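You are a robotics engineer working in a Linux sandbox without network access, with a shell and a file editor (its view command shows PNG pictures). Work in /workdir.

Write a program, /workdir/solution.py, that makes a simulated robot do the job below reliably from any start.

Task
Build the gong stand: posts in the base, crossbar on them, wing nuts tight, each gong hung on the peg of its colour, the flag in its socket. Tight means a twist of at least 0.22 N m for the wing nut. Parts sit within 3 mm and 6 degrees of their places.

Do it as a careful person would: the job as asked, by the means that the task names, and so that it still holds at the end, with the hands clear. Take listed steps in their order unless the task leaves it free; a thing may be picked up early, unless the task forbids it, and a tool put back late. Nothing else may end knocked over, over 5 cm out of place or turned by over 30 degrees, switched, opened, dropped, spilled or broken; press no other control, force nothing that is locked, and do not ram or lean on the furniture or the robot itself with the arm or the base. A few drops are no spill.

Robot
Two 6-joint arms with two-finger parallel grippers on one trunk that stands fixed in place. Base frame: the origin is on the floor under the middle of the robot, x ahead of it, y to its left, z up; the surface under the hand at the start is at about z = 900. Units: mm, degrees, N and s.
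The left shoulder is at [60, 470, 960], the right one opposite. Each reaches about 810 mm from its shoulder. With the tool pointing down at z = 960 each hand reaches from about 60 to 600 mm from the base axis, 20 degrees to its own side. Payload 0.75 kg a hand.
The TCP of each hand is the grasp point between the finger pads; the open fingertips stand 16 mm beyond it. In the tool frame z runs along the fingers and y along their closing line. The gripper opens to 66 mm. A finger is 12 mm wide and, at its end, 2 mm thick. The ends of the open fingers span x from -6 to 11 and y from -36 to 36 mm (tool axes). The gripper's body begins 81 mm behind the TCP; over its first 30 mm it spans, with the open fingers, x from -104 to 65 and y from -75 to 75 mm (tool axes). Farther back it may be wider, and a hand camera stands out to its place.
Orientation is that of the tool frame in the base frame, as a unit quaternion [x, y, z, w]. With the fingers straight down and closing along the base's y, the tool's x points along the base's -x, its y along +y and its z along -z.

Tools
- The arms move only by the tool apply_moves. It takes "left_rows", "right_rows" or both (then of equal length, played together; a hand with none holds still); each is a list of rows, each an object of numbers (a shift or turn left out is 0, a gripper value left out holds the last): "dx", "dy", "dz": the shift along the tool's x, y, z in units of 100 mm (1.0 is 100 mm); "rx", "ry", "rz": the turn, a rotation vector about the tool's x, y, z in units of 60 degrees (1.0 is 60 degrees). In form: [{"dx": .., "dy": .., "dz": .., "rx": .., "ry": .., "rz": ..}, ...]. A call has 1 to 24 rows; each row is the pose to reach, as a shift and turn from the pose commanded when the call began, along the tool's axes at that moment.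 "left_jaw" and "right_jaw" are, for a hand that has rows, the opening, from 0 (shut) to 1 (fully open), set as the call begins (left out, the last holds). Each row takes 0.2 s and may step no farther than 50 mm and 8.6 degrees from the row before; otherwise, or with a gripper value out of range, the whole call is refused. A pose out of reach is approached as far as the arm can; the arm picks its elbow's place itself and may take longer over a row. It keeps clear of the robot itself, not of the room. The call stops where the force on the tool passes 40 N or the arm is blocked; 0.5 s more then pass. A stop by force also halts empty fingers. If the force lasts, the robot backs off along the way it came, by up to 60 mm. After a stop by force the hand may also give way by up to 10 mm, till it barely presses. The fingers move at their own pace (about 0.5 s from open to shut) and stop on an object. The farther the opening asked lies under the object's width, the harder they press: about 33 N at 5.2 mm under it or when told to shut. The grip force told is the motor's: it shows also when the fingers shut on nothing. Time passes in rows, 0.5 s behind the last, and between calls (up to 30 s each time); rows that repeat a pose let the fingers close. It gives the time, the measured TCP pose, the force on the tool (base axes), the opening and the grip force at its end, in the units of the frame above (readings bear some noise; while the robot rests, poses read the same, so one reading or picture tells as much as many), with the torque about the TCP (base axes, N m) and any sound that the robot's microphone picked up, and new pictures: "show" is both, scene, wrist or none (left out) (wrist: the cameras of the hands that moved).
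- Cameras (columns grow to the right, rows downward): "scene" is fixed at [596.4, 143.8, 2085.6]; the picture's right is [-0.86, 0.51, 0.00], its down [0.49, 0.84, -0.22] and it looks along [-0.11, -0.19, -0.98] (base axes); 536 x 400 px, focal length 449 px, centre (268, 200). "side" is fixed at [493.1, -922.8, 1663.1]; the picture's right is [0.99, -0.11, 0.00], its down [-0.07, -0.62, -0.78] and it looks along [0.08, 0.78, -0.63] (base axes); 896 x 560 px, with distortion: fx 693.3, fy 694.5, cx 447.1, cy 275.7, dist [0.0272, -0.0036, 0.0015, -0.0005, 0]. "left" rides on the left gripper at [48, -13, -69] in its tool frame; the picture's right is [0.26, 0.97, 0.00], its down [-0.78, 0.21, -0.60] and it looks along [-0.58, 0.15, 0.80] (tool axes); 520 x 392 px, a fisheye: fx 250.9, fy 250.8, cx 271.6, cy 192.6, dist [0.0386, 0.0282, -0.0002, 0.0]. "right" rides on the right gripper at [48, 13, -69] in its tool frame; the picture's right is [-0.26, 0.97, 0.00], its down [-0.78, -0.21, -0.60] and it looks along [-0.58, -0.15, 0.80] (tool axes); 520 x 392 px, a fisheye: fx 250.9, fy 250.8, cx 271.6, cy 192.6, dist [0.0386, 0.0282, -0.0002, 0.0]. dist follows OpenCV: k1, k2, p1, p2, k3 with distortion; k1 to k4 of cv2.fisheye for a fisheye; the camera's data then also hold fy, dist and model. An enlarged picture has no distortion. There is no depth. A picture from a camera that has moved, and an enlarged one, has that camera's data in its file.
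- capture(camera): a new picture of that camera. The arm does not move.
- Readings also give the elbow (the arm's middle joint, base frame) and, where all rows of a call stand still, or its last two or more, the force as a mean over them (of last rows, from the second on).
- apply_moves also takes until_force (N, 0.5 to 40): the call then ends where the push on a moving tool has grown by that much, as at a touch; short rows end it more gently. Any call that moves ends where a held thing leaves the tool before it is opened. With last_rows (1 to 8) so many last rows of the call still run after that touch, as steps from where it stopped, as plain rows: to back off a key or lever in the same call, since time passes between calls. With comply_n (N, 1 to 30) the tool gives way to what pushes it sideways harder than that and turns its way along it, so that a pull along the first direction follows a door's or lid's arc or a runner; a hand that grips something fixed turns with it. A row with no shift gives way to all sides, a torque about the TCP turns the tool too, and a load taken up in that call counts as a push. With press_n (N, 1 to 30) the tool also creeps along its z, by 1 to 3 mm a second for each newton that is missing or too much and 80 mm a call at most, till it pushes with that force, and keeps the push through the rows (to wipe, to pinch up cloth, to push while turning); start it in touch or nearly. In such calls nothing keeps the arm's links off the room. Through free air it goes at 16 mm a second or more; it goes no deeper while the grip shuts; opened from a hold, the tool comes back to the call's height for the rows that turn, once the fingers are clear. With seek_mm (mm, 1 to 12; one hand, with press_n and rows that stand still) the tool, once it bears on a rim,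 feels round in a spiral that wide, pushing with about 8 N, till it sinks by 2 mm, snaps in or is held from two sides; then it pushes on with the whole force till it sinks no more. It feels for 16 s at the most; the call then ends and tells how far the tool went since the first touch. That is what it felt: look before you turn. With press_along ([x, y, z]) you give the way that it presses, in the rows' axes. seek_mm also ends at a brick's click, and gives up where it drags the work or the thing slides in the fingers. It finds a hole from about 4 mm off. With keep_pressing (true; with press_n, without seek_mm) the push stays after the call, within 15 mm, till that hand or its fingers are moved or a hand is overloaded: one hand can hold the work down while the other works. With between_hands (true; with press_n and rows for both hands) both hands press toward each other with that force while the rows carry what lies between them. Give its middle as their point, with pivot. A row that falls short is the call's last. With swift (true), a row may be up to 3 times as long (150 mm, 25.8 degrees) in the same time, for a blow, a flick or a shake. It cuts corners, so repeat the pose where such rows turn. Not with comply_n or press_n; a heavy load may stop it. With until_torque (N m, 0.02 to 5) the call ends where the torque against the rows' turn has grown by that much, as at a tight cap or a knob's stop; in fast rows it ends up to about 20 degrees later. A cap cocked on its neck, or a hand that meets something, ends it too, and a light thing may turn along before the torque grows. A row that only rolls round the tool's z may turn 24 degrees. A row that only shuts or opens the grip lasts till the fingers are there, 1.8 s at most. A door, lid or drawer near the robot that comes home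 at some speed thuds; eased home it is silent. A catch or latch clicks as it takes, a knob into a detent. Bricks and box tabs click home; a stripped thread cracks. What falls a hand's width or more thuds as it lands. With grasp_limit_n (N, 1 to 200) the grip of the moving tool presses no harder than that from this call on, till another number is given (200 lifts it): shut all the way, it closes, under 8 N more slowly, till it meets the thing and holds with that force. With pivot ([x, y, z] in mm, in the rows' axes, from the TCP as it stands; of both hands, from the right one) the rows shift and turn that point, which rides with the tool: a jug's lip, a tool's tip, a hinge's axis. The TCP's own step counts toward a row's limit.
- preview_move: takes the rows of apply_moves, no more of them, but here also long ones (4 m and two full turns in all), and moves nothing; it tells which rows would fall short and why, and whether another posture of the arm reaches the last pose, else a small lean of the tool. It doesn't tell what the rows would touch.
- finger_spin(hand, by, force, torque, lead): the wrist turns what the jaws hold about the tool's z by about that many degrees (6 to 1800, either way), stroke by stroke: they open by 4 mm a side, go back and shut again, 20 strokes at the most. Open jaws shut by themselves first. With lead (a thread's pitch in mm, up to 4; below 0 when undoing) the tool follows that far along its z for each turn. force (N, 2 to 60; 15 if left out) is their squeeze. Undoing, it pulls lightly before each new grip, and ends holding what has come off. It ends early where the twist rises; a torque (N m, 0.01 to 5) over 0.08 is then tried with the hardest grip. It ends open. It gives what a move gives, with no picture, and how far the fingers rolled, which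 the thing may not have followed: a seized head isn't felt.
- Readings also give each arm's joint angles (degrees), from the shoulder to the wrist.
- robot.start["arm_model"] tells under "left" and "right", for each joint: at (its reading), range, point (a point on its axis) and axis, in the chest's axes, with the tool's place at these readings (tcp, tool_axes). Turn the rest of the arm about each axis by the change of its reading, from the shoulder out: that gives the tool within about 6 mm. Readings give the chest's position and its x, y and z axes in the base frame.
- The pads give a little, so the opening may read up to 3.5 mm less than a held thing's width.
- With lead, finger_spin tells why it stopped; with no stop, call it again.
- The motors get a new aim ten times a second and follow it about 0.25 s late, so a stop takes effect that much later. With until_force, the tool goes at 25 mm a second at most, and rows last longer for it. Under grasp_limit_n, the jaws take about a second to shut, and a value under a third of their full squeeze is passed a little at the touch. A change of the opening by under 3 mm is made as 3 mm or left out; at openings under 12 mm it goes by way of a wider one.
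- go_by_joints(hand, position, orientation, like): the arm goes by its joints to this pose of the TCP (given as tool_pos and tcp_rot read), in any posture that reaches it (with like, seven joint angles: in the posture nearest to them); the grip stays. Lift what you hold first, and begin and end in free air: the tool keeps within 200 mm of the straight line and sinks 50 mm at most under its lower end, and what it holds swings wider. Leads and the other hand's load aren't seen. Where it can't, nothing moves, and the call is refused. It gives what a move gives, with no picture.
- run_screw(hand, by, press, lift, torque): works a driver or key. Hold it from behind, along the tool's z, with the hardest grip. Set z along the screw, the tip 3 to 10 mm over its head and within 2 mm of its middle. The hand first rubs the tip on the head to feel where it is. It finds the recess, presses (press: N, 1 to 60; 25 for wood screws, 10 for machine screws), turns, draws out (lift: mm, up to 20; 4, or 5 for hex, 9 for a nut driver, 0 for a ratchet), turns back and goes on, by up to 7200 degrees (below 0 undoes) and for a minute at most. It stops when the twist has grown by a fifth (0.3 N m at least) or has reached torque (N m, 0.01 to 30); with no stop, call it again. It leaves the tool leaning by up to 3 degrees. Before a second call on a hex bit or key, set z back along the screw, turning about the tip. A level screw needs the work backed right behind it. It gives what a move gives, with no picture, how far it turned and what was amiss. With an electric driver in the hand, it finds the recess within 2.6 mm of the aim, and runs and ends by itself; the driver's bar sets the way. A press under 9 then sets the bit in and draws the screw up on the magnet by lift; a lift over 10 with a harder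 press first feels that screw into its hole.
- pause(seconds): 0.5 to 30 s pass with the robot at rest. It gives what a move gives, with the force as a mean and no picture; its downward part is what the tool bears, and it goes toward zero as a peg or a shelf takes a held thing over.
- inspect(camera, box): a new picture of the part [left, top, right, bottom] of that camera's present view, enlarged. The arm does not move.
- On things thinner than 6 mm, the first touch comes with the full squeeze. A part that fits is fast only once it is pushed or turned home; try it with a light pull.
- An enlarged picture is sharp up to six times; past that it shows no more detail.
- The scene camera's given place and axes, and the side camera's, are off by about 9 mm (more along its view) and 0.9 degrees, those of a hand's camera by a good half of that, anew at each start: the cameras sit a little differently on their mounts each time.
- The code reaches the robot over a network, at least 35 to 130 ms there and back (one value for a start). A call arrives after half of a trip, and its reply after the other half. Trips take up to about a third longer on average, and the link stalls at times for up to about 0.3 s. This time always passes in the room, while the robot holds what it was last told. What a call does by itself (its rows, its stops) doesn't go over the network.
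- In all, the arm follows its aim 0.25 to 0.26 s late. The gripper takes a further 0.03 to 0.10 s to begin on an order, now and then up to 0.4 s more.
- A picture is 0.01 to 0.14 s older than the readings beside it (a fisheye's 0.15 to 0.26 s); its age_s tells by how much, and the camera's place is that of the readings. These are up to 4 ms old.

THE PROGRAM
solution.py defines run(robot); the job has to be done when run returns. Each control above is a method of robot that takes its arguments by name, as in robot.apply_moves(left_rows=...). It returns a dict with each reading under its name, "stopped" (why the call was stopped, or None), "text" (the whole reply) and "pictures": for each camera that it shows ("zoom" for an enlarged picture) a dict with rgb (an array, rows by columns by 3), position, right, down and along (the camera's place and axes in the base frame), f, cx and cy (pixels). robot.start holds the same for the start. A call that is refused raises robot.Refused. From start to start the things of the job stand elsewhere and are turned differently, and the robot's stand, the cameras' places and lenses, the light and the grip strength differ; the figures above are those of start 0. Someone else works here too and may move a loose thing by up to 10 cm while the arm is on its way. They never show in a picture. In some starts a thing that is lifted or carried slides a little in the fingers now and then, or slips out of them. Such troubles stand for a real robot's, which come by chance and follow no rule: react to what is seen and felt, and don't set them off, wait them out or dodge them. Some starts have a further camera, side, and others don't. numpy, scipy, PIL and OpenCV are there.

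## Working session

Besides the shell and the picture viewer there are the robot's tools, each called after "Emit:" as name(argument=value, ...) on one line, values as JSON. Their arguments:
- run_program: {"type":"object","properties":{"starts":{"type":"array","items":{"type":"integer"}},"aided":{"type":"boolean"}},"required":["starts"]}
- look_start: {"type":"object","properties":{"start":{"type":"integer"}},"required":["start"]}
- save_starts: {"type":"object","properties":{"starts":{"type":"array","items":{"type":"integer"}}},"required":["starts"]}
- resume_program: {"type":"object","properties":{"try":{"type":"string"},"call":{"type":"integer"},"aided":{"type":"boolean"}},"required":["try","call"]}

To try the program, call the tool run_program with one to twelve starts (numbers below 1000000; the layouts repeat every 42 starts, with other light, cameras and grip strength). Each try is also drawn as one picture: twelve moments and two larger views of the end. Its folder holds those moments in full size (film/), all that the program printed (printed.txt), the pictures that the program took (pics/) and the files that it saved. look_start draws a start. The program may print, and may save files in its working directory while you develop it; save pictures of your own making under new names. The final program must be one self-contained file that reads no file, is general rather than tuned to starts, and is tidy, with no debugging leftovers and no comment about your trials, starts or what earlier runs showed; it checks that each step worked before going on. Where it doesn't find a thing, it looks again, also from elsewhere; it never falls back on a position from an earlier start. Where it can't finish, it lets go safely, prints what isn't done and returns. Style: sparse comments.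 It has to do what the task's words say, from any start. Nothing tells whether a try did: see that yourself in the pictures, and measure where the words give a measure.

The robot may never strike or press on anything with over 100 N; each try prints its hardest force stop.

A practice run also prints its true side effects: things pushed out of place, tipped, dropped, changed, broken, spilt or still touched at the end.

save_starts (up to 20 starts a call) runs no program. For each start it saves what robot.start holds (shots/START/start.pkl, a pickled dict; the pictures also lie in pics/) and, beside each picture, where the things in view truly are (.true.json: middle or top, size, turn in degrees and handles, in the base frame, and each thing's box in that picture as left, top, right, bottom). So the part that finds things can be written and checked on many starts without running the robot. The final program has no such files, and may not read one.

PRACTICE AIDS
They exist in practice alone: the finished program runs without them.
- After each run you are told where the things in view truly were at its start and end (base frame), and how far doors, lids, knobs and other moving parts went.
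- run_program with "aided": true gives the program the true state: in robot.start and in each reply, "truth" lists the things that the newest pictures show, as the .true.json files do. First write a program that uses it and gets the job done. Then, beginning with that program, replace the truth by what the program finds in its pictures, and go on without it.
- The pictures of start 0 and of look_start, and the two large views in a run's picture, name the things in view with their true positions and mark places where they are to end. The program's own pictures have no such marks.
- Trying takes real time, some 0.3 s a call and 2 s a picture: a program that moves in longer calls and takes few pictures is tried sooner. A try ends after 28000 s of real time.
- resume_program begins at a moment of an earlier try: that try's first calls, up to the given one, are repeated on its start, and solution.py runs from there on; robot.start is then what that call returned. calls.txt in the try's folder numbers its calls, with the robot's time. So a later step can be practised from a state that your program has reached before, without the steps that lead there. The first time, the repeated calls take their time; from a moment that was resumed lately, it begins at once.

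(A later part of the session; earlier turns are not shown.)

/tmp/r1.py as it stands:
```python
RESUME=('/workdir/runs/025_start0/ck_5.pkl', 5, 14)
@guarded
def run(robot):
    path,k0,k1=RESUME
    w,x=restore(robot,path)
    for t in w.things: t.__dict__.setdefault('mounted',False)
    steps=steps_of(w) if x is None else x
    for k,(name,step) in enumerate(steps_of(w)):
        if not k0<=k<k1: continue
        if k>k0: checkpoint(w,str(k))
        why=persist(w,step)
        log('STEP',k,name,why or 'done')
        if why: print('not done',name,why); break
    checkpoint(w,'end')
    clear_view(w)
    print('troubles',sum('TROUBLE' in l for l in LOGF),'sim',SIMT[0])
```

```bash
cd /workdir/src; cat s70_join.py s75_nuts.py s80_job.py
```

```text
# ---------------------------------------------------------------- putting a held thing into its seat

def headroom(thing):
    return 15 + thing.kind.size / 15


class Seat:
    """The place of a held thing. It goes in against the way out, and at the entry each tip meets its target's rim."""

    def __init__(self, hold, goal, out, entry, tips):
        self.arm, self.thing, self.world = hold.arm, hold.arm.held, hold.arm.world
        self.goal, self.way, self.entry = goal, goal()[:3, :3].T @ out, entry
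        self.targets, self.tips = list(tips), np.array(list(tips.values()), float)
        self.eyes, self.posture = [], hold.q

    @property
    def out(self):
        return self.goal()[:3, :3] @ self.way

    @property
    def mouths(self):
        return at(self.goal(), self.tips) + self.entry * self.out

    def tool(self, height, aside=0.0):
        return shifted(self.goal(), height * self.out + aside) @ inv(self.thing.W) @ self.arm.W

    def misses(self):
        return at(self.thing.W, self.tips) - at(self.goal(), self.tips)

    def height(self):
        return (self.misses() @ self.out).max()

    def watch(self):
        """Brings the other hand's camera to a side from which it adds the most."""
        arm, helper = self.arm, self.world.other(self.arm)
        mouth = min(self.mouths, key=lambda p: norm(p - helper.stand[:3, 3]))
        own = unit(arm.camera.W[:3, 3] - mouth)
        later = [self.tool(self.entry), self.tool(0), backed(self.tool(0), 50)]
        keep_off = [b for W in later for b in arm.boxes(arm.nearest(W, arm.q), arm.width + PLAY)]
        keep_off += placed_boxes(self.thing.kind.boxes, self.goal())

        def cost_of(ways, _):
            return 8 * (ways @ own) ** 2 + 12 * (ways @ self.out - .3) ** 2

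        self.eyes = [arm.name] + ["scene"] * (len(self.tips) > 1)
        try:
            go(helper, vantage(helper, mouth + box_points(*3 * [(-12, 0, 12)]), (150, 340), cost_of, keep_off))
            self.eyes.append(helper.name)
        except NoWay:
            park(helper)
            self.eyes = [arm.name, "scene"]

    def look(self, size=24):
        for target, mouth, tip in zip(self.targets, self.mouths, self.tips):
            points = np.r_[mouth + box_points(*3 * [(-size, size)]), [at(self.thing.W, tip)]]
            seen = [self.world.look(eye, [target, self.thing], points, 3) for eye in self.eyes]
            for thing, verdicts in zip((target, self.thing), zip(*seen)):
                if False in verdicts and True not in verdicts and not self.world.sight(thing, self.eyes):
                    raise Slipped(self.arm) if thing is self.arm.held else Lost(thing)

    def hover(self, height, within=.5, aside=0.0):
        low = self.entry + 2 - (self.misses() @ self.out).min()
        if height > self.entry and low > 4:
            self.arm.line(shifted(self.arm.W, (low + 2) * self.out), 6, touching=True)
        W = self.tool(height, aside)
        self.arm.line(W, 8)
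        self.arm.settle(W, within, at(inv(self.arm.W) @ self.thing.W, self.tips.mean(0)), self.out)

    def feel_round(self, height, radius):
        side = frame(self.out, (1, 1, 1))[:, 0]
        ring = [self.tool(height, radius * rot(self.out, a) @ side) for a in range(0, 361, 45)]
        self.arm.play(self.arm.path_through(ring + 2 * [self.tool(height)]), touching=True)

    def touched(self):
        self.world.jostle()
        self.thing.loosen((.3, .05, .3, .5, 1, .5), self.arm.W @ pose((4.5, 0, 10)))
        self.look()

    def enter(self, depth=9):
        """Lines up at the rim by sight and goes in; where it bears on the rim, it feels round."""
        arm = self.arm
        go(arm, arm.nearest(self.tool(self.entry + headroom(self.thing)), self.posture))
        check_held(arm)
        self.watch()
        self.look()
        self.hover(self.entry + 6, 1.5)
        self.look()
        for attempt in range(6):
            self.hover(self.entry + 2.5)
            arm.line(self.tool(self.entry - depth), 5, touching=True)
            if attempt:
                self.feel_round(self.entry - depth, 1 + attempt * .7)
            self.touched()
            if self.height() < self.entry - 3.5:
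                return
        self.hover(self.entry + headroom(self.thing), 3)
        raise Trouble("the %s doesn't go in" % self.thing.name)

    def push_home(self):
        for attempt in range(3):
            for height in (0, -3, -7, -12):
                if self.height() > .6 or not height:
                    self.arm.line(self.tool(height), 6, touching=True)
            if attempt:
                self.feel_round(-8, 2 * attempt)
            self.touched()
            if self.height() < 2:
                self.arm.line(self.tool(self.height()), touching=True)
                return
        self.arm.line(self.tool(self.entry + 15), 6, touching=True)
        raise Trouble("the %s sticks" % self.thing.name)

    def release(self, parent, sigmas, sinks=0.0):
        """Lets go, and checks that the thing stays in its place."""
        thing = self.thing
        let_go(self.arm)
        thing.attach(parent)
        self.world.jostle()
        thing.loosen(sigmas, thing.W @ pose(self.tips.mean(0)))
        self.look(45)
        thing.mounted = np.linalg.norm(self.misses() + sinks * Z, axis=1).max() < 4
        if not thing.mounted:
            raise Trouble("the %s didn't stay in its place" % thing.name)


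def fetch(world, thing, target, places, out, entry, tip=(0, 0, 0), suits=lambda W: 0):
    """Takes a thing to one of its places on the target; gives the seat."""
    goals = [target.W @ place for place in places]
    hold = bring(world, thing, goals, (entry + headroom(thing)) * out, 35 * Z, suits)
    place = next(place for place, goal in zip(places, goals) if goal is hold.W)
    return Seat(hold, lambda: target.W @ place, out, entry, {target: tip})


def turned(point, step):
    return [pose(point, rot(Z, a)) for a in range(0, 360, step)]


def set_post(world, post, x):
    seat = fetch(world, post, world.base, turned((x, 0, 8), 90), Z, 26)
    seat.enter()
    seat.push_home()
    seat.release(world.base, (.5, .5, 1, 1, 1, 1))


def lay_bar(world):
    def goal():
        a, b = (at(post.W, SHOULDER * Z) for post in world.posts)
        across = np.cross(Z, b - a)
        return pose((a + b) / 2, frame(np.cross(b - a, across), across))

    hold = bring(world, world.bar, [goal()], (26 + headroom(world.bar)) * Z, 30 * Z)
    seat = Seat(hold, goal, Z, 26, {post: (x, 0, 0) for post, x in zip(world.posts, (-SPAN, SPAN))})
    seat.enter()
    seat.push_home()
    seat.release(world.base, (.5, .5, 1, 1, 1, 1))


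def start_nut(world, nut, post):
    seat = fetch(world, nut, post, turned(132 * Z, 15), Z, 6)
    seat.enter(8)
    seat.release(post, (.3, .3, 1, 1, 1, 3))


def hang_gong(world, colour):
    bar, gong, hole = world.bar, world.gongs[colour], GONG_WIDTH[colour] + 16
    seat = fetch(world, gong, bar, turned((world.pegs[colour], -25, 7 - hole), 180), -bar.W[:3, 1], 12, hole * Z)
    seat.enter(12)
    seat.hover(0, .7, -3.2 * Z)
    seat.release(bar, (.5, 1, .5, 3, 3, 5), 3.2)


def set_flag(world):
    bar = world.bar
    seat = fetch(world, world.flag, bar, turned(14 * Z, 30), Z, 13.5,
                 suits=lambda W: 60 * (angle(W[:3, 0], bar.W[:3, 0]) > 10))
    seat.enter()
    seat.push_home()
    seat.release(bar, (.5, .5, 1, 2, 2, 3))
# ---------------------------------------------------------------- tightening the wing nuts

SEATED = SHOULDER + 14
FORK = 19
TIGHT = .38


def fork_pose(arm, centre, yaw, tilt):
    """The fingertips on both sides of a point, with the tool leaning toward the shoulder."""
    outward = unit((centre - arm.stand[:3, 3]) * (1, 1, 0))
    R = rot(np.cross(outward, Z), tilt) @ frame(-Z, rot(Z, yaw) @ X)
    return pose(centre - R @ (4, 0, 16), R)


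def least_tilt(arm, centre):
    tilts = np.arange(0, 46, 3)
    poses = np.array([fork_pose(arm, centre, 0, tilt) @ pose((4, 0, 0)) for tilt in tilts])
    spare = arm.chain.solve(inv(arm.foot.W) @ poses)[1]
    return float(np.interp(12, spare, tilts))


def draw_near(arm, post):
    """Slides one end of the stand toward the arm, till the hand can stand nearly upright over its nut."""
    world, base = arm.world, arm.world.base
    far = next(other for other in world.posts if other is not post).W[:3, 3]
    stud = at(post.W, (SEATED + 12) * Z)
    boxes = world.fixed_boxes([thing for thing in world.things if thing.rides_on(base)])[1:]
    need = min(base.kind.cloud.gaps(base.W, boxes)[0] - 1, 5)
    options = []
    for turn, slide in itertools.product(range(-20, 21, 2), range(-30, 31, 10)):
        d = np.r_[slide * base.W[:3, 0], 0, 0, turn]
        way = [twist(share * d, far) for share in np.linspace(.2, 1, 5)]
        cost = 10 * max(least_tilt(arm, at(way[-1], stud)) - 11, 0) + 2 * abs(turn) + abs(slide)
        if base.kind.cloud.gaps([move @ base.W for move in way], boxes).min() > need:
            options.append((cost, way))
    way = min(options, key=lambda option: option[0])[1]
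    shift = at(way[-1], stud) - stud
    if norm(shift) < 8:
        return
    grips = [grip for grip in post.kind.grips if at(grip.T, (4.5, 0, 9))[2] < 70]
    found = holds(arm, [post.W], shift, grips, world.fixed_boxes([post]), PLAY)
    if not found:
        raise Trouble("no grip to draw the stand near")
    reach_for(min(found, key=lambda h: h.cost + at(h.grip.T, (4.5, 0, 9))[2] / 3), post)
    start = arm.W
    arm.play(arm.path_through([between(start, way[-1] @ start, t) for t in eased(12)]), touching=True)
    arm.set_jaw(arm.width + PLAY)
    moved = untwist(arm.W @ inv(start), stud)
    base.T = twist(moved * (1, 1, 0, 0, 0, 1), stud) @ base.T
    base.loosen((3, 3, 0, 0, 0, 3), pose(stud))
    arm.line(backed(arm.W, 45))
    world.jostle()
    if not world.sight(base, ("scene", arm.name)):
        raise Lost(base)
    world.look("scene", [world.bar])
    world.look(arm.name, [base, post])


def turn_fork(arm, fork, span):
    """One stroke; gives how far it went, and whether it ended because the nut bears."""
    start, back = arm.W, 0.0
    for _ in range(8):
        path = arm.path_through([fork(a) for a in np.linspace(back, span, int((span - back) / 7) + 3)[1:]])
        stopped = arm.play(path, touching=True, until_torque=.15)
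        back = (yaw_of(start[:3, 1]) - yaw_of(arm.W[:3, 1]) + 5) % 360 - 5 if stopped else span
        if stopped:
            back += 4
            arm.line(fork(back), touching=True)
        if arm.wrench[5] > .14 or back > span - 5 or norm(arm.wrench[:3]) > 14:
            break
    return back, arm.wrench[5] > .14


def pull_tight(arm, centre):
    """Pinches the boss as well and turns on about the stud in small steps; gives the turn and the twist that it met."""
    start, turn = shifted(arm.W, -2 * Z), 0
    arm.line(start, touching=True)
    arm.set_jaw(0)
    while arm.wrench[5] < TIGHT and turn < 48 and arm.q[5] < arm.chain.high[5] - 7 and arm.width < FORK + 3:
        turn += 3
        arm.line(twist(np.r_[0, 0, 0, 0, 0, -turn], centre) @ start, touching=True)
    return turn, arm.wrench[5]


def tighten(world, nut, post):
    """Runs a nut down by its wings, the fingers standing beside its boss like a fork, till the twist is reached."""
    arm = min(world.arms, key=lambda arm: norm(post.centre - arm.stand[:3, 3]))
    for _ in range(2):
        if least_tilt(arm, at(post.W, (SEATED + 12) * Z)) > 14:
            draw_near(arm, post)

    def fork(back, up=0.0):
        centre = at(nut.W, 7 * Z) + up * Z
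        return fork_pose(arm, centre, yaw - back, least_tilt(arm, centre + 5 * Z))

    def first_posture(up):
        centre, wings = at(nut.W, 7 * Z) + up * Z, yaw_of(nut.W[:3, 0])
        options = [(q, a) for a in (wings + 80, wings + 260)
                   for q in arm.solve(fork_pose(arm, centre, a, least_tilt(arm, centre + 5 * Z)))[0]
                   if abs(q[3]) < 90 and q[5] > arm.chain.low[5] + 6]
        return min(options, key=lambda option: option[0][5])

    def see():
        near = at(nut.W, box_points((-25, 25), (-25, 25), (-40, 25)))
        if False in world.look(arm.name, [post, world.bar], near, 3):
            world.base.loosen((2, 2, 0, 0, 0, 3), nut.W)
            if not world.sight(world.base, ("scene",)):
                raise Lost(world.base)
            world.look(arm.name, [post, world.bar], near, 3)
        if not world.sight(nut, (arm.name,)):
            raise Lost(nut)

    arm.set_jaw(50)
    q, yaw = first_posture(35)
    go(arm, q)
    see()
    for _ in range(20):
        q, yaw = first_posture(6)
        arm.play(joint_path(arm.q, q, 4 + int(np.abs(q - arm.q).max() / 22)), swift=True)
        see()
        arm.line(fork(0))
        arm.settle(fork(0), 1.2, tries=4)
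        arm.set_jaw(FORK)
        back, bears = turn_fork(arm, fork, arm.chain.high[5] - 12 - arm.q[5])
        more, torque = pull_tight(arm, nut.W[:3, 3]) if bears else (0, 0)
        turn = max(back + more + (yaw_of(nut.W[:3, 0]) + 45 - yaw + 90) % 180 - 90, 0)
        arm.line(shifted(arm.W, 2 * Z), touching=True, jaw=42)
        nut.T = nut.T @ pose((0, 0, -turn / 360), rot(Z, -turn))
        nut.loosen((.3, .3, .2, .7, .7, 12))
        world.jostle()
        arm.line(fork(back + more - 10, 35 if torque > TIGHT else 6), jaw=50)
        if torque > TIGHT:
            see()
            if at(inv(world.bar.W), nut.W[:3, 3])[2] > SEATED - SHOULDER + 2.5:
                raise Trouble("a wing nut binds before it is down")
            world.tight.append(nut)
            return
    raise Trouble("a wing nut doesn't come tight")
# ---------------------------------------------------------------- the job

def clear_view(world):
    for arm in world.arms:
        if not arm.held:
            park(arm)


def locate(world, thing, survey=None):
    """Finds a thing on the bench, from above or else with a hand's camera."""
    last = thing.centre if norm(thing.W[:3, 3]) else None
    if (survey or Survey(world)).find(thing):
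        return
    spots = [np.array([x, y, world.table]) for x in (340, 500) for y in (-380, -130, 130, 380)]
    for spot in spots if last is None else [np.r_[last[:2], world.table]] + sorted(spots, key=lambda p: norm(p - last)):
        arm = min((arm for arm in world.arms if not arm.held), key=lambda arm: norm(spot - arm.stand[:3, 3]))
        try:
            go(arm, vantage(arm, spot[None], (280, 400), lambda ways, _: -10 * ways[:, 2]))
        except NoWay:
            continue
        if Survey(world, arm.name).find(thing):
            return
    raise Trouble("the %s is nowhere to be seen" % thing.name)


def fill_holders(world, survey):
    """Believes the posts, the flag and the gongs into their holders, as the pictures show them."""
    holder, things = world.post_holder, (*world.posts, world.flag)
    layouts = [[pose(R=rot(Z, a)) @ pose((x, 0, 5)) for x in (-50, 0, 50)] for a in (0, 180)]
    view = world.picture("scene", at(holder.W, box_points((-90, 90), (-20, 20), (0, 140))))
    fits = [Fit(view, [(thing.kind.shape, holder.W @ T) for thing, T in zip(things, layout)],
                np.diag([2, 2, 2, .5, .5, .5]), holder.centre, world.screens("scene")) for layout in layouts]
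    for thing, T in zip(things, layouts[int(fits[1].quality > fits[0].quality)]):
        thing.put(holder.W @ T, (.5, .5, .3, 1.5, 1.5, 3), holder)
        thing.found = True
    holder = world.gong_holder
    plates = [at(holder.W @ T, box_points((-9, 9), (-2, 2), (15, 55))) for T in GONG_SLOTS]
    for colour, T in zip(survey.match_colours(plates), GONG_SLOTS):
        world.gongs[colour].put(holder.W @ T, (.5, .3, .2, 1, .3, .7), holder)
        world.gongs[colour].found = True


def get_ready(world):
    world.clutter = [box((200, 1200), (-900, 900), (world.table, world.table + 160))]
    for arm in world.arms:
        arm.go_by_joints(arm.q - (0, 3, 0, 0, 0, 0))
    clear_view(world)
    survey = Survey(world)
    world.rim = survey.outline()
    for thing in (world.base, world.gong_holder, world.post_holder):
        locate(world, thing, survey)
    fill_holders(world, survey)
    locate(world, world.bar, survey)
    collars = [at(world.bar.W, box_points((x - 4, x + 4), (-18, -11), (10, 13))) for x in PEGS]
    world.pegs = dict(zip(survey.match_colours(collars), PEGS))
    world.clutter = survey.clutter()
    for arm, holder in zip(world.arms, sorted((world.gong_holder, world.post_holder), key=lambda h: -h.centre[1])):
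        front = world.base.centre - 40 * X
        middle = (front + holder.centre) / 2
        calibrate(arm, [middle, front, holder.centre, middle, front, middle])
        park(arm)
    for nut in world.nuts:
        locate(world, nut, survey)
    world.rim, world.clutter = survey.outline(), survey.clutter()


def refind(world, thing):
    """Looks for a thing that isn't where it was thought to be; what it stood in may have been moved with it."""
    clear_view(world)
    carrier = thing
    while isinstance(carrier.parent, Thing):
        carrier = carrier.parent
    if carrier is not thing:
        if not world.sight(carrier, ("scene",)):
            locate(world, carrier)
        if second_look(world, thing):
            return
    thing.mounted = False
    locate(world, thing)


def second_look(world, thing):
    arm = min((arm for arm in world.arms if not arm.held), key=lambda arm: norm(thing.centre - arm.stand[:3, 3]))
    go(arm, vantage(arm, at(thing.W, thing.kind.points[::7]), (170, 300), lambda ways, _: 5 * (ways[:, 2] - .5) ** 2))
    return world.sight(thing, (arm.name, "scene"))


def shed(arm):
    """Empties a hand whose hold can't be trusted, low over a free spot if something is still in it."""
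    world, thing = arm.world, arm.held
    if arm.width > 2:
        arm.grip = arm.grip._replace(width=arm.width)
        boxes, inside = world.fixed_boxes(), inv(arm.W) @ thing.W
        spots, cramped = free_spots(world, thing, boxes)
        for spot in spots[np.argsort(cramped + np.linalg.norm(spots[:, :3, 3] - arm.W[:3, 3], axis=1) / 30)[:60]]:
            W = pose(spot[:3, 3], frame(unit(spot[:3, 3] - arm.stand[:3, 3]) - 2 * Z, arm.W[:3, 1]))
            W[2, 3] += world.table + 6 - min(at(W @ inside, thing.kind.points)[:, 2].min(), W[2, 3] - 25)
            found = holds(arm, [W @ inside], 30 * Z, [arm.grip._replace(T=inv(inside))], boxes, PLAY)
            if found:
                go(arm, arm.nearest(shifted(W, 30 * Z), found[0].q))
                arm.line(W, 6)
                break
    thing.found = False
    let_go(arm, 30)


def persist(world, step, tries=6):
    """Does a step, finding again what was moved or has fallen; gives the reason if it can't."""
    reason = None
    for _ in range(tries):
        try:
            if isinstance(reason, Slipped) and reason.arm.held:
                thing = reason.arm.held
                shed(reason.arm)
                reason = Lost(thing)
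            if isinstance(reason, Lost):
                refind(world, reason.thing)
            step()
            return None
        except Trouble as trouble:
            world.report(trouble)
            reason = trouble
    return reason


def steps_of(world):
    (left, right), do = world.posts, functools.partial
    nuts = sorted(world.nuts, key=lambda nut: -nut.centre[1])
    colours = sorted(COLOURS, key=lambda colour: world.gongs[colour].centre[0])
    return ([("a post in the base", do(set_post, world, post, x)) for post, x in ((left, -SPAN), (right, SPAN))]
            + [("the crossbar on the posts", do(lay_bar, world))]
            + [("a wing nut on its stud", do(start_nut, world, nut, post)) for nut, post in zip(nuts, world.posts)]
            + [("a wing nut tight", do(tighten, world, nut, post)) for nut, post in zip(nuts, world.posts)]
            + [("the %s gong on its peg" % colour, do(hang_gong, world, colour)) for colour in colours]
            + [("the flag in its socket", do(set_flag, world))])
```

```bash
cd /workdir/dev; cat h.py m1.py r1.py res.py kinsim.py build.py ed.py off.py rp.py
```

```text
# ---- dev harness
import resource, pickle, io, time, sys, glob, traceback
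np.set_printoptions(precision=2,suppress=True,linewidth=200)
T0=time.time(); LOGF=[]
def log(*a):
    LOGF.append('[%d %.0f/%.0f] '%(NCALL[0],SIMT[0],time.time()-T0)+' '.join(str(np.round(x,2)) if isinstance(x,(np.ndarray,float)) else str(x) for x in a))
    open('log.txt','a').write(LOGF[-1]+'\n')
NCALL=[0]; SIMT=[0]; TRUTH={}
class Counting:
    def __init__(s,r): s.r=r; s.start=r.start; s.Refused=r.Refused
    def __getattr__(s,n):
        def f(**k):
            r=getattr(s.r,n)(**k); NCALL[0]+=1
            if r.get('stopped'): log('STOP',n,r['stopped'])
            if 'sound' in r or 'ound' in r.get('text',''): log('SOUND',r.get('sound'),[l for l in r['text'].split('\n') if 'ound' in l])
            if 't' in r: SIMT[0]=r['t']
            if r.get('truth'): TRUTH['last']=r['truth']
            return r
        return f
NPIC=[0]
def _note(self,view,camera,thing,placed,others,fit):
    NPIC[0]+=1; name=getattr(thing,'name','fingers').replace(' ','_')
    im=view.rgb[:,:,::-1].copy()
    for d,col in((np.zeros(6),(0,0,255)),(fit.d,(0,255,0))):
        for p in fit.outline(view,d).uv[::1 if col[1] else 2]: cv2.circle(im,tuple(int(x*16) for x in p),10,col,-1,cv2.LINE_AA,4)
    ids={id(t.kind.shape):i for i,t in enumerate(self.things)}; ids.update({id(FINGERS[1]):'f1',id(FINGERS[-1]):'f-1',id(HAND_SHAPE):'h',id(FOREARM_SHAPE):'a',id(OWN_HAND_SHAPE):'o'})
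    pickle.dump(dict(call=NCALL[0],camera=camera,name=name,T=view.T,focal=view.focal,centre=view.centre,dist=view.dist,placed=[(ids[id(a)],b) for a,b in placed],others=[(ids[id(a)],b) for a,b in others],cov=fit.root@fit.root.T,pivot=fit.pivot,d=fit.d,q=fit.quality,sup=fit.support,sum=int(view.rgb.sum())),open('fits.pkl','ab'))
    cv2.putText(im,'%.2f'%fit.quality,(4,30),0,.5,(0,255,255),1)
    cv2.imwrite('f%04d_%s_%s.jpg'%(NCALL[0],camera,name),im,[1,75])
    log('  fit',camera,name,'q %.2f sup %d'%(fit.quality,fit.support),fit.d.round(1),'sd',np.sqrt(np.diag(fit.root@fit.root.T)).round(1))
World.note=_note
class _P(pickle.Pickler):
    def persistent_id(s,o):
        if isinstance(o,Counting): return ('robot',)
        if isinstance(o,Kind): return ('kind',s.kinds[id(o)])
        if isinstance(o,type) and globals().get(o.__name__) is o and o.__module__==World.__module__: return ('cls',o.__name__)
    def reducer_override(s,o):
        if type(o).__module__==World.__module__ and not isinstance(o,(type,tuple)) and hasattr(o,'__dict__') and not callable(o):
            return object.__new__,(type(o),),o.__dict__
        if isinstance(o,(Grip,Hold)): return type(o),tuple(o)
        return NotImplemented
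def checkpoint(w,tag,extra=None):
    f=open('ck_%s.pkl'%tag,'wb'); p=_P(f); p.kinds={id(t.kind):i for i,t in enumerate(w.things)}
    for v in w.whole.values(): v.maps={}
    p.dump((w,NCALL[0],extra)); f.close(); log('CHECKPOINT',tag,'call',NCALL[0],'rss',resource.getrusage(0).ru_maxrss//1000)
def restore(robot,path):
    class Rb: start=pickle.load(open('/workdir/shots/0/start.pkl','rb'))
    kinds=[t.kind for t in World(Rb).things]
    class U(pickle.Unpickler):
        def persistent_load(s,i): return robot if i[0]=='robot' else kinds[i[1]] if i[0]=='kind' else globals()[i[1]]
    w,NCALL[0],extra=U(open(path,'rb')).load(); return w,extra
GONG_SLOT=dict(white=(0,-38),yellow=(58,38),orange=(-58,38),red=(-58,-38),green=(0,38),blue=(58,-38))
def from_truth(w,T):
    g=lambda n:[t for t in T if t['name']==n]
    def put(th,t,z=900,sg=(2,2,.1,.05,.05,1.5)):
        R=rot(Z,t['yaw']); c=np.array(t['centre'])-R@th.kind.centre; c[2]=z
        th.put(pose(c,R),sg); th.found=True
    b=dict(g('gong stand base')[0]); b['yaw']=b['yaw']%180-180; put(w.base,b); put(w.bar,g('crossbar')[0])
    ps=g('square post'); fl=g('wind flag')[0]; ps.sort(key=lambda t:-norm(np.subtract(t['centre'],fl['centre'])))
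    put(w.post_holder,ps[1])
    t=g('white gong')[0]; put(w.gong_holder,dict(yaw=t['yaw'],centre=t['centre']+rot(Z,t['yaw'])@(0,38,0)))
    for p,x in zip(w.posts,(-50,0)): p.put(w.post_holder.W@pose((x,0,5)),(.5,.5,.2,.7,.7,1.5),w.post_holder); p.found=True
    w.flag.put(w.post_holder.W@pose((50,0,4.7)),(.4,.4,.3,2,2,4),w.post_holder); w.flag.found=True
    for c,th in w.gongs.items(): th.put(w.gong_holder.W@pose((*GONG_SLOT[c],5)),(.5,.3,.2,1,.3,.7),w.gong_holder); th.found=True
    for n,t in zip(w.nuts,g('wing nut')):
        W=pose((*t['centre'][:2],908.5),rot(Z,t['yaw'])@rot(X,90))@pose((0,0,-11.5)); n.put(W,(2,.1,2,1,3,6)); n.found=True
    w.front=w.bar.centre[0]-30
def guarded(f):
    def run(robot):
        try: f(Counting(robot))
        except Exception: log(traceback.format_exc()); print(traceback.format_exc()[-900:])
        print('calls',NCALL[0],'real %.0f'%(time.time()-T0))
    return run
def snap(w,tag,points,cam='side',margin=30):
    p=w.robot.start['pictures'].get(cam) if 'pictures' in w.robot.start else None
    v=w.whole[cam]; uv=v.pixels(np.reshape(points,(-1,3))); c=uv.mean(0); h=np.ptp(uv,axis=0).max()/2+margin*v.scale(np.reshape(points,(-1,3))[0])
    b=np.clip([c[0]-h*1.6,c[1]-h,c[0]+h*1.6,c[1]+h],0,[v.width,v.height]*2)
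    r=w.robot.inspect(camera=cam,box=b.tolist()); cv2.imwrite('s%04d_%s.jpg'%(NCALL[0],tag),r['pictures']['zoom']['rgb'][:,:,::-1])
def tr(name):
    return [(t['centre'],t['yaw']) for t in TRUTH.get('last',[]) if name in t['name']]
_send=Arm.send
def _send2(self,aims,jaw=None,**how):
    r=_send(self,aims,jaw,**how)
    open('moves.txt','a').write(' '.join(map(str,[NCALL[0],self.side,*self.aim.round(3),*self.q.round(3),*self.wrench,*self.way.round(2),*self.bias.round(3),self.width]))+'\n')
    return r
Arm.send=_send2

def _report(self,t):
    tb=traceback.extract_tb(t.__traceback__); log('TROUBLE',type(t).__name__,t,'<'.join(f.name for f in tb[:0:-1]))
World.report=_report
def _wrap(name,owner=None):
    f=getattr(owner,name) if owner else globals()[name]
    def g(*a,**k):
        t=time.time(); r=f(*a,**k)
        if name=='plan': log('plan %.1fs'%(time.time()-t),a[1].name,*[(h.arm.name,round(float(h.cost),1),h.grip.T[:3,2].round(1),h.grip.T[:3,3].round()) for h in r])
        elif owner is Seat: log('seat',name,a[1:] if name=='hover' else '',a[0].misses().ravel().round(1),a[0].arm.wrench[:3])
        elif name=='pull_tight': log(name,*r,a[0].width,a[0].wrench)
        elif name=='close_on': log('closed',a[0].name,a[1].name,a[0].width,a[2].width)
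        else: log(name,'%.1fs'%(time.time()-t),*[getattr(x,'name','') for x in a])
        return r
    setattr(owner,name,g) if owner else globals().__setitem__(name,g)
for _n in ('plan','close_on','pass_to','put_down','shed','pull_tight','refind','draw_near','locate','calibrate'): _wrap(_n)
for _n in ('hover','touched','release','watch'): _wrap(_n,Seat)

_tv=top_view
def top_view(w,c):
    v=_tv(w,c); cv2.imwrite('top%04d.jpg'%NCALL[0],v.rgb[:,:,::-1]); pickle.dump(dict(rgb=v.rgb,f=v.focal[0],position=v.T[:3,3],cx=v.centre[0]+.5,cy=v.centre[1]+.5,right=X,down=-Y,along=-Z),open('top%04d.pkl'%NCALL[0],'wb')); return v
def order_of(w,x):
    return x
@guarded
def run(robot):
    w=World(robot); get_ready(w)
    log(*[(th.name,th.centre[:2].round().tolist()) for th in w.things],w.pegs)
    for k,(name,step) in enumerate(steps_of(w)):
        checkpoint(w,str(k))
        why=persist(w,step)
        log('STEP',k,name,why or 'done')
        if why: print('not done',name,why); break
    checkpoint(w,'end')
    clear_view(w)
    print('troubles',sum('TROUBLE' in l for l in LOGF),'sim',SIMT[0])
RESUME=%r
@guarded
def run(robot):
    path,k0,k1=RESUME
    w,x=restore(robot,path)
    for t in w.things: t.__dict__.setdefault('mounted',False)
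    steps=steps_of(w) if x is None else x
    for k,(name,step) in enumerate(steps_of(w)):
        if not k0<=k<k1: continue
        if k>k0: checkpoint(w,str(k))
        why=persist(w,step)
        log('STEP',k,name,why or 'done')
        if why: print('not done',name,why); break
    checkpoint(w,'end')
    clear_view(w)
    print('troubles',sum('TROUBLE' in l for l in LOGF),'sim',SIMT[0])
import sys,glob,os
# usage: res.py run tag k0 k1
run,tag,k0,k1=sys.argv[1:5]
p=glob.glob('/workdir/runs/%s*/ck_%s.pkl'%(run,tag))[0]
open('/tmp/r1.py','w').write(open('/workdir/dev/r1.py').read().replace('%r',repr((p,int(k0),int(k1))),1))
os.system('cd /workdir/dev; python3 build.py h.py /tmp/r1.py')
print(os.path.basename(os.path.dirname(p)),[l for l in open(os.path.dirname(p)+'/log.txt') if 'CHECKPOINT '+tag+' ' in l])
# kinematic stand-in for the robot: tests planning and routing only
exec(open('/workdir/dev/off.py').read())
import numpy as np
EXPECT={}; STROKES=collections.Counter(); ROWS=[0]; NR=np.random.default_rng(1)
def _send(self,aims,jaw=None,**how):
    ROWS[0]+=len(aims)+2.5
    if jaw is not None: self.width=max(jaw,EXPECT.pop('w',0)) if jaw==0 else jaw
    self.aim=aims[-1]; self.joints.read=self.aim+(NR.normal(size=6)*.05 if jaw is None else 0); self.joints.nudge(0); self.wrench=np.zeros(6)
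Arm.send=_send
Arm.lag=lambda s,q,w:np.zeros(6)
Arm.go_by_joints=lambda s,q:s.send([q])
_obs=World.observe; World.note=lambda *a:None
World.look=lambda s,c,things,*a,**k:[True]*len(things)
World.picture=lambda *a,**k:None
World.observe=lambda *a,**k:True
_co=close_on
def close_on(arm,thing,grip): EXPECT['w']=grip.width-.7; _co(arm,thing,grip)
_to=take_over
def take_over(arm,thing):
    _to(arm,thing); P=arm.W@pose((4.5,0,10)); d=NR.normal(size=6)*(.6,0,.6,.5,1.2,.5)
    thing.T=inv(arm.W)@P@twist(d,0*Z)@inv(P)@thing.W
def turn_fork(arm,fork,span):
    arm.play(arm.path_through([fork(a) for a in np.linspace(0,span,30)[1:]]),touching=True)
    STROKES[arm.name]+=1
    if STROKES[arm.name]%3==0:
        n=min(arm.world.nuts,key=lambda n:norm(n.centre-arm.W[:3,3])); n.T[2,3]=126.5; return span-40,True
    return span,False
pull_tight=lambda arm,c:(10,.5)
_rel=Seat.release
def release(s,*a):
    s.thing.T=inv(s.arm.W)@shifted(s.goal(),-Z*(a[2] if len(a)>2 else 0)); _rel(s,*a)
Seat.release=release
def world_of(s):
    class Rb: start=start(s)
    w=World(Rb); T=truth(s); w.robot=None
    from_truth(w,T); w.pegs=dict(zip(COLOURS,PEGS))
    for t in w.things: t.fade(0); t.loosen(6*[.01])
    v=w.whole['scene']
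    for t in 2*[w.base,w.bar,w.gong_holder,w.post_holder]:
        t.loosen((.5,.5,.1,.1,.1,.5)); _obs(w,v,'scene',t,least=.35)
    v.T=w.cameras['scene'].W
    World.picture=lambda *a,**k:v
    global top_view
    def tv(world,camera):
        (x0,x1),(y0,y1)=AREA; x,y=np.meshgrid(np.arange(x0,x1),np.arange(y1,y0,-1)); uv=v.pixels(np.dstack([x,y,np.full(x.shape,900.)])); eye=v.T[:3,3]
        return View(dict(rgb=np.clip(v.sample(uv),1,255)*v.inside(uv,0)[...,None],f=eye[2]-900,position=eye,cx=eye[0]-x0+.5,cy=y1-eye[1]+.5,right=X,down=-Y,along=-Z))
    top_view=tv; sv=Survey(w); w.rim=sv.outline()
    own=[t for t in w.things]
    w.clutter=[b for b in sv.clutter() if b[0][0,3]>w.base.centre[0]+30 and min(t.kind.cloud.gaps(t.W,[b])[0] for t in own)>8]
    World.picture=lambda *a,**k:None
    clear_view(w)
    return w
LINES=[]
def log(*a): LINES.append(' '.join(str(np.round(x,2)) if isinstance(x,(np.ndarray,float)) else str(x) for x in a))
def job(w,tag,k0=0):
    b0=w.base.W.copy(); out=[]; t0=time.time(); ROWS[0]=0; STROKES.clear()
    for k,(name,step) in enumerate(steps_of(w)):
        if k<k0: continue
        n=len(LINES); why=persist(w,step,3); L=LINES[n:]
        out.append('%s%s%s%s%s'%(k,'h'*sum(l.startswith('pass_to') for l in L),'r'*sum(l.startswith('put_down') for l in L),'d'*sum(l.startswith('draw_near') for l in L),'!'*sum(l.startswith('TROUBLE') for l in L)))
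        for l in [l for l in L if l.startswith('TROUBLE')][:1]: out.append('['+l[16:130]+']')
        if why: checkpoint(w,'%s_%d'%(tag,k)); out.append('FAIL'); break
    print(tag,' '.join(o for o in out if not o.isdigit()),'| cpu %.0f move %.0f base %.0f %.0f'%(time.time()-t0,ROWS[0]*.2,norm((w.base.W-b0)[:3,3]),angle(w.base.W[:3,0],b0[:3,0])),flush=True)
if __name__=='__main__':
    for s in sys.argv[1:]:
        job(ck(s,'0') if '_' in s else world_of(int(s)),s)
import sys,glob
# usage: build.py [extra files...]  -> solution.py
src=[open(f).read().strip('\n') for f in sorted(glob.glob('/workdir/src/s*.py'))+sys.argv[1:]]
open('/workdir/solution.py','w').write('\n\n\n'.join(src)+'\n')
import glob
def sub(f,a,b,n=1):
    f=glob.glob('/workdir/src/s%s*'%f)[0] if f[0]!='/' else f
    s=open(f).read(); assert a in s,(f,a); open(f,'w').write(s.replace(a,b,n))
import sys; sys.path.insert(0,'/workdir/dev'); exec(open('/workdir/dev/lib.py').read())
import os; os.makedirs('/tmp/off',exist_ok=True); os.chdir('/tmp/off')
exec(open('/workdir/dev/h.py').read())
def ck(run,tag): return restore(None,glob.glob('/workdir/runs/%s*/ck_%s.pkl'%(run,tag))[0])[0]
def log(*a): print(*[np.round(x,2) if isinstance(x,(np.ndarray,float)) else x for x in a])
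# replays the pictures of a run's beginning (survey + calibration) offline
exec(open('/workdir/dev/off.py').read())
import json
from PIL import Image
class Replay:
    Refused=KeyError
    def __init__(s,run):
        s.d=glob.glob('/workdir/runs/'+run)[0]; s.start=start(int(s.d.split('start')[1]))
        calls=[l.split() for l in open(s.d+'/calls.txt')]; pc=[int(c[0]) for c in calls if c[3] in('capture','inspect')]
        fs=sorted([f for f in glob.glob(s.d+'/pics/*.png') if not f.split('/')[-1].startswith('000')],key=lambda f:int(f.split('/')[-1].split('_')[0]))
        s.pics=list(zip(pc,fs)); s.moves=np.loadtxt(s.d+'/moves.txt'); s.k=0
    def pic(s,f):
        p=json.load(open(f[:-3]+'json')); p['rgb']=np.array(Image.open(f).convert('RGB')); return p
    def reply(s,w,call):
        r=dict(s.start); r.pop('pictures')
        for a in w.arms:
            m=s.moves[(s.moves[:,0]<call)&(s.moves[:,1]==a.side)][-1]; q=m[8:14]; T=a.stand@a.chain.tool(q)
            r[a.name+'_tool_pos']=T[:3,3]; r[a.name+'_tcp_rot']=Rotation.from_matrix(T[:3,:3]).as_quat(); r[a.name+'_width']=m[-1]
            r[a.name+'_joint angles']=np.insert((q-a.chain.zero)*a.chain.sign,2,0)
        return r
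    def goto(s,w,call):
        r=s.reply(w,call)
        for a in w.arms: a.take_readings(r)
        NCALL[0]=call
def prepared(run):
    """world after the survey of the big things, from cached pickle"""
    R=Replay(run); f='/tmp/off/ck_pre_%s.pkl'%run
    if os.path.exists(f): w=restore(None,f)[0]
    else:
        w=World(R); w.robot=None
        top=sorted(glob.glob(R.d+'/top*.pkl'))[0]; n=int(top[-8:-4]); R.goto(w,n)
        zs=[R.pic(f) for c,f in R.pics if n<c<n+8 and 'zoom' in f]
        def picture(camera,points=None,margin=0):
            vs=[View(p,w.cameras['scene'].W) for p in zs]
            return max(vs,key=lambda v:v.inside(v.pixels(points)).mean()*1e5+v.focal[0]*1e-3)
        w.picture=picture; g=globals(); g['top_view']=lambda *a:View(pickle.load(open(top,'rb')))
        sv=Survey(w); w.rim=sv.outline()
        for t in (w.base,w.gong_holder,w.post_holder): assert sv.find(t)
        fill_holders(w,sv); assert sv.find(w.bar); w.clutter=sv.clutter(); del w.picture
        checkpoint(w,'pre_'+run)
    return R,w
def shots_of(R,name): return [(c,R.pic(f)) for c,f in R.pics if f.endswith(name+'.png')][:6]
RUNS=['027_start%d'%s for s in (3,4,5,6,7,10,11)]+['028_start%d'%s for s in (0,1,2,3,5,6,13,14)]
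if __name__=='__main__':
    World.note=lambda *a:None
    ims=[]
    for run in RUNS:
        R,w=prepared(run)
        for n in ('left','right'):
            ims.append(np.max([p['rgb'] for c,p in shots_of(R,n)],0))
    show('m.png',cv2.resize(grid(ims,6),None,fx=.5,fy=.5,interpolation=cv2.INTER_AREA))
```

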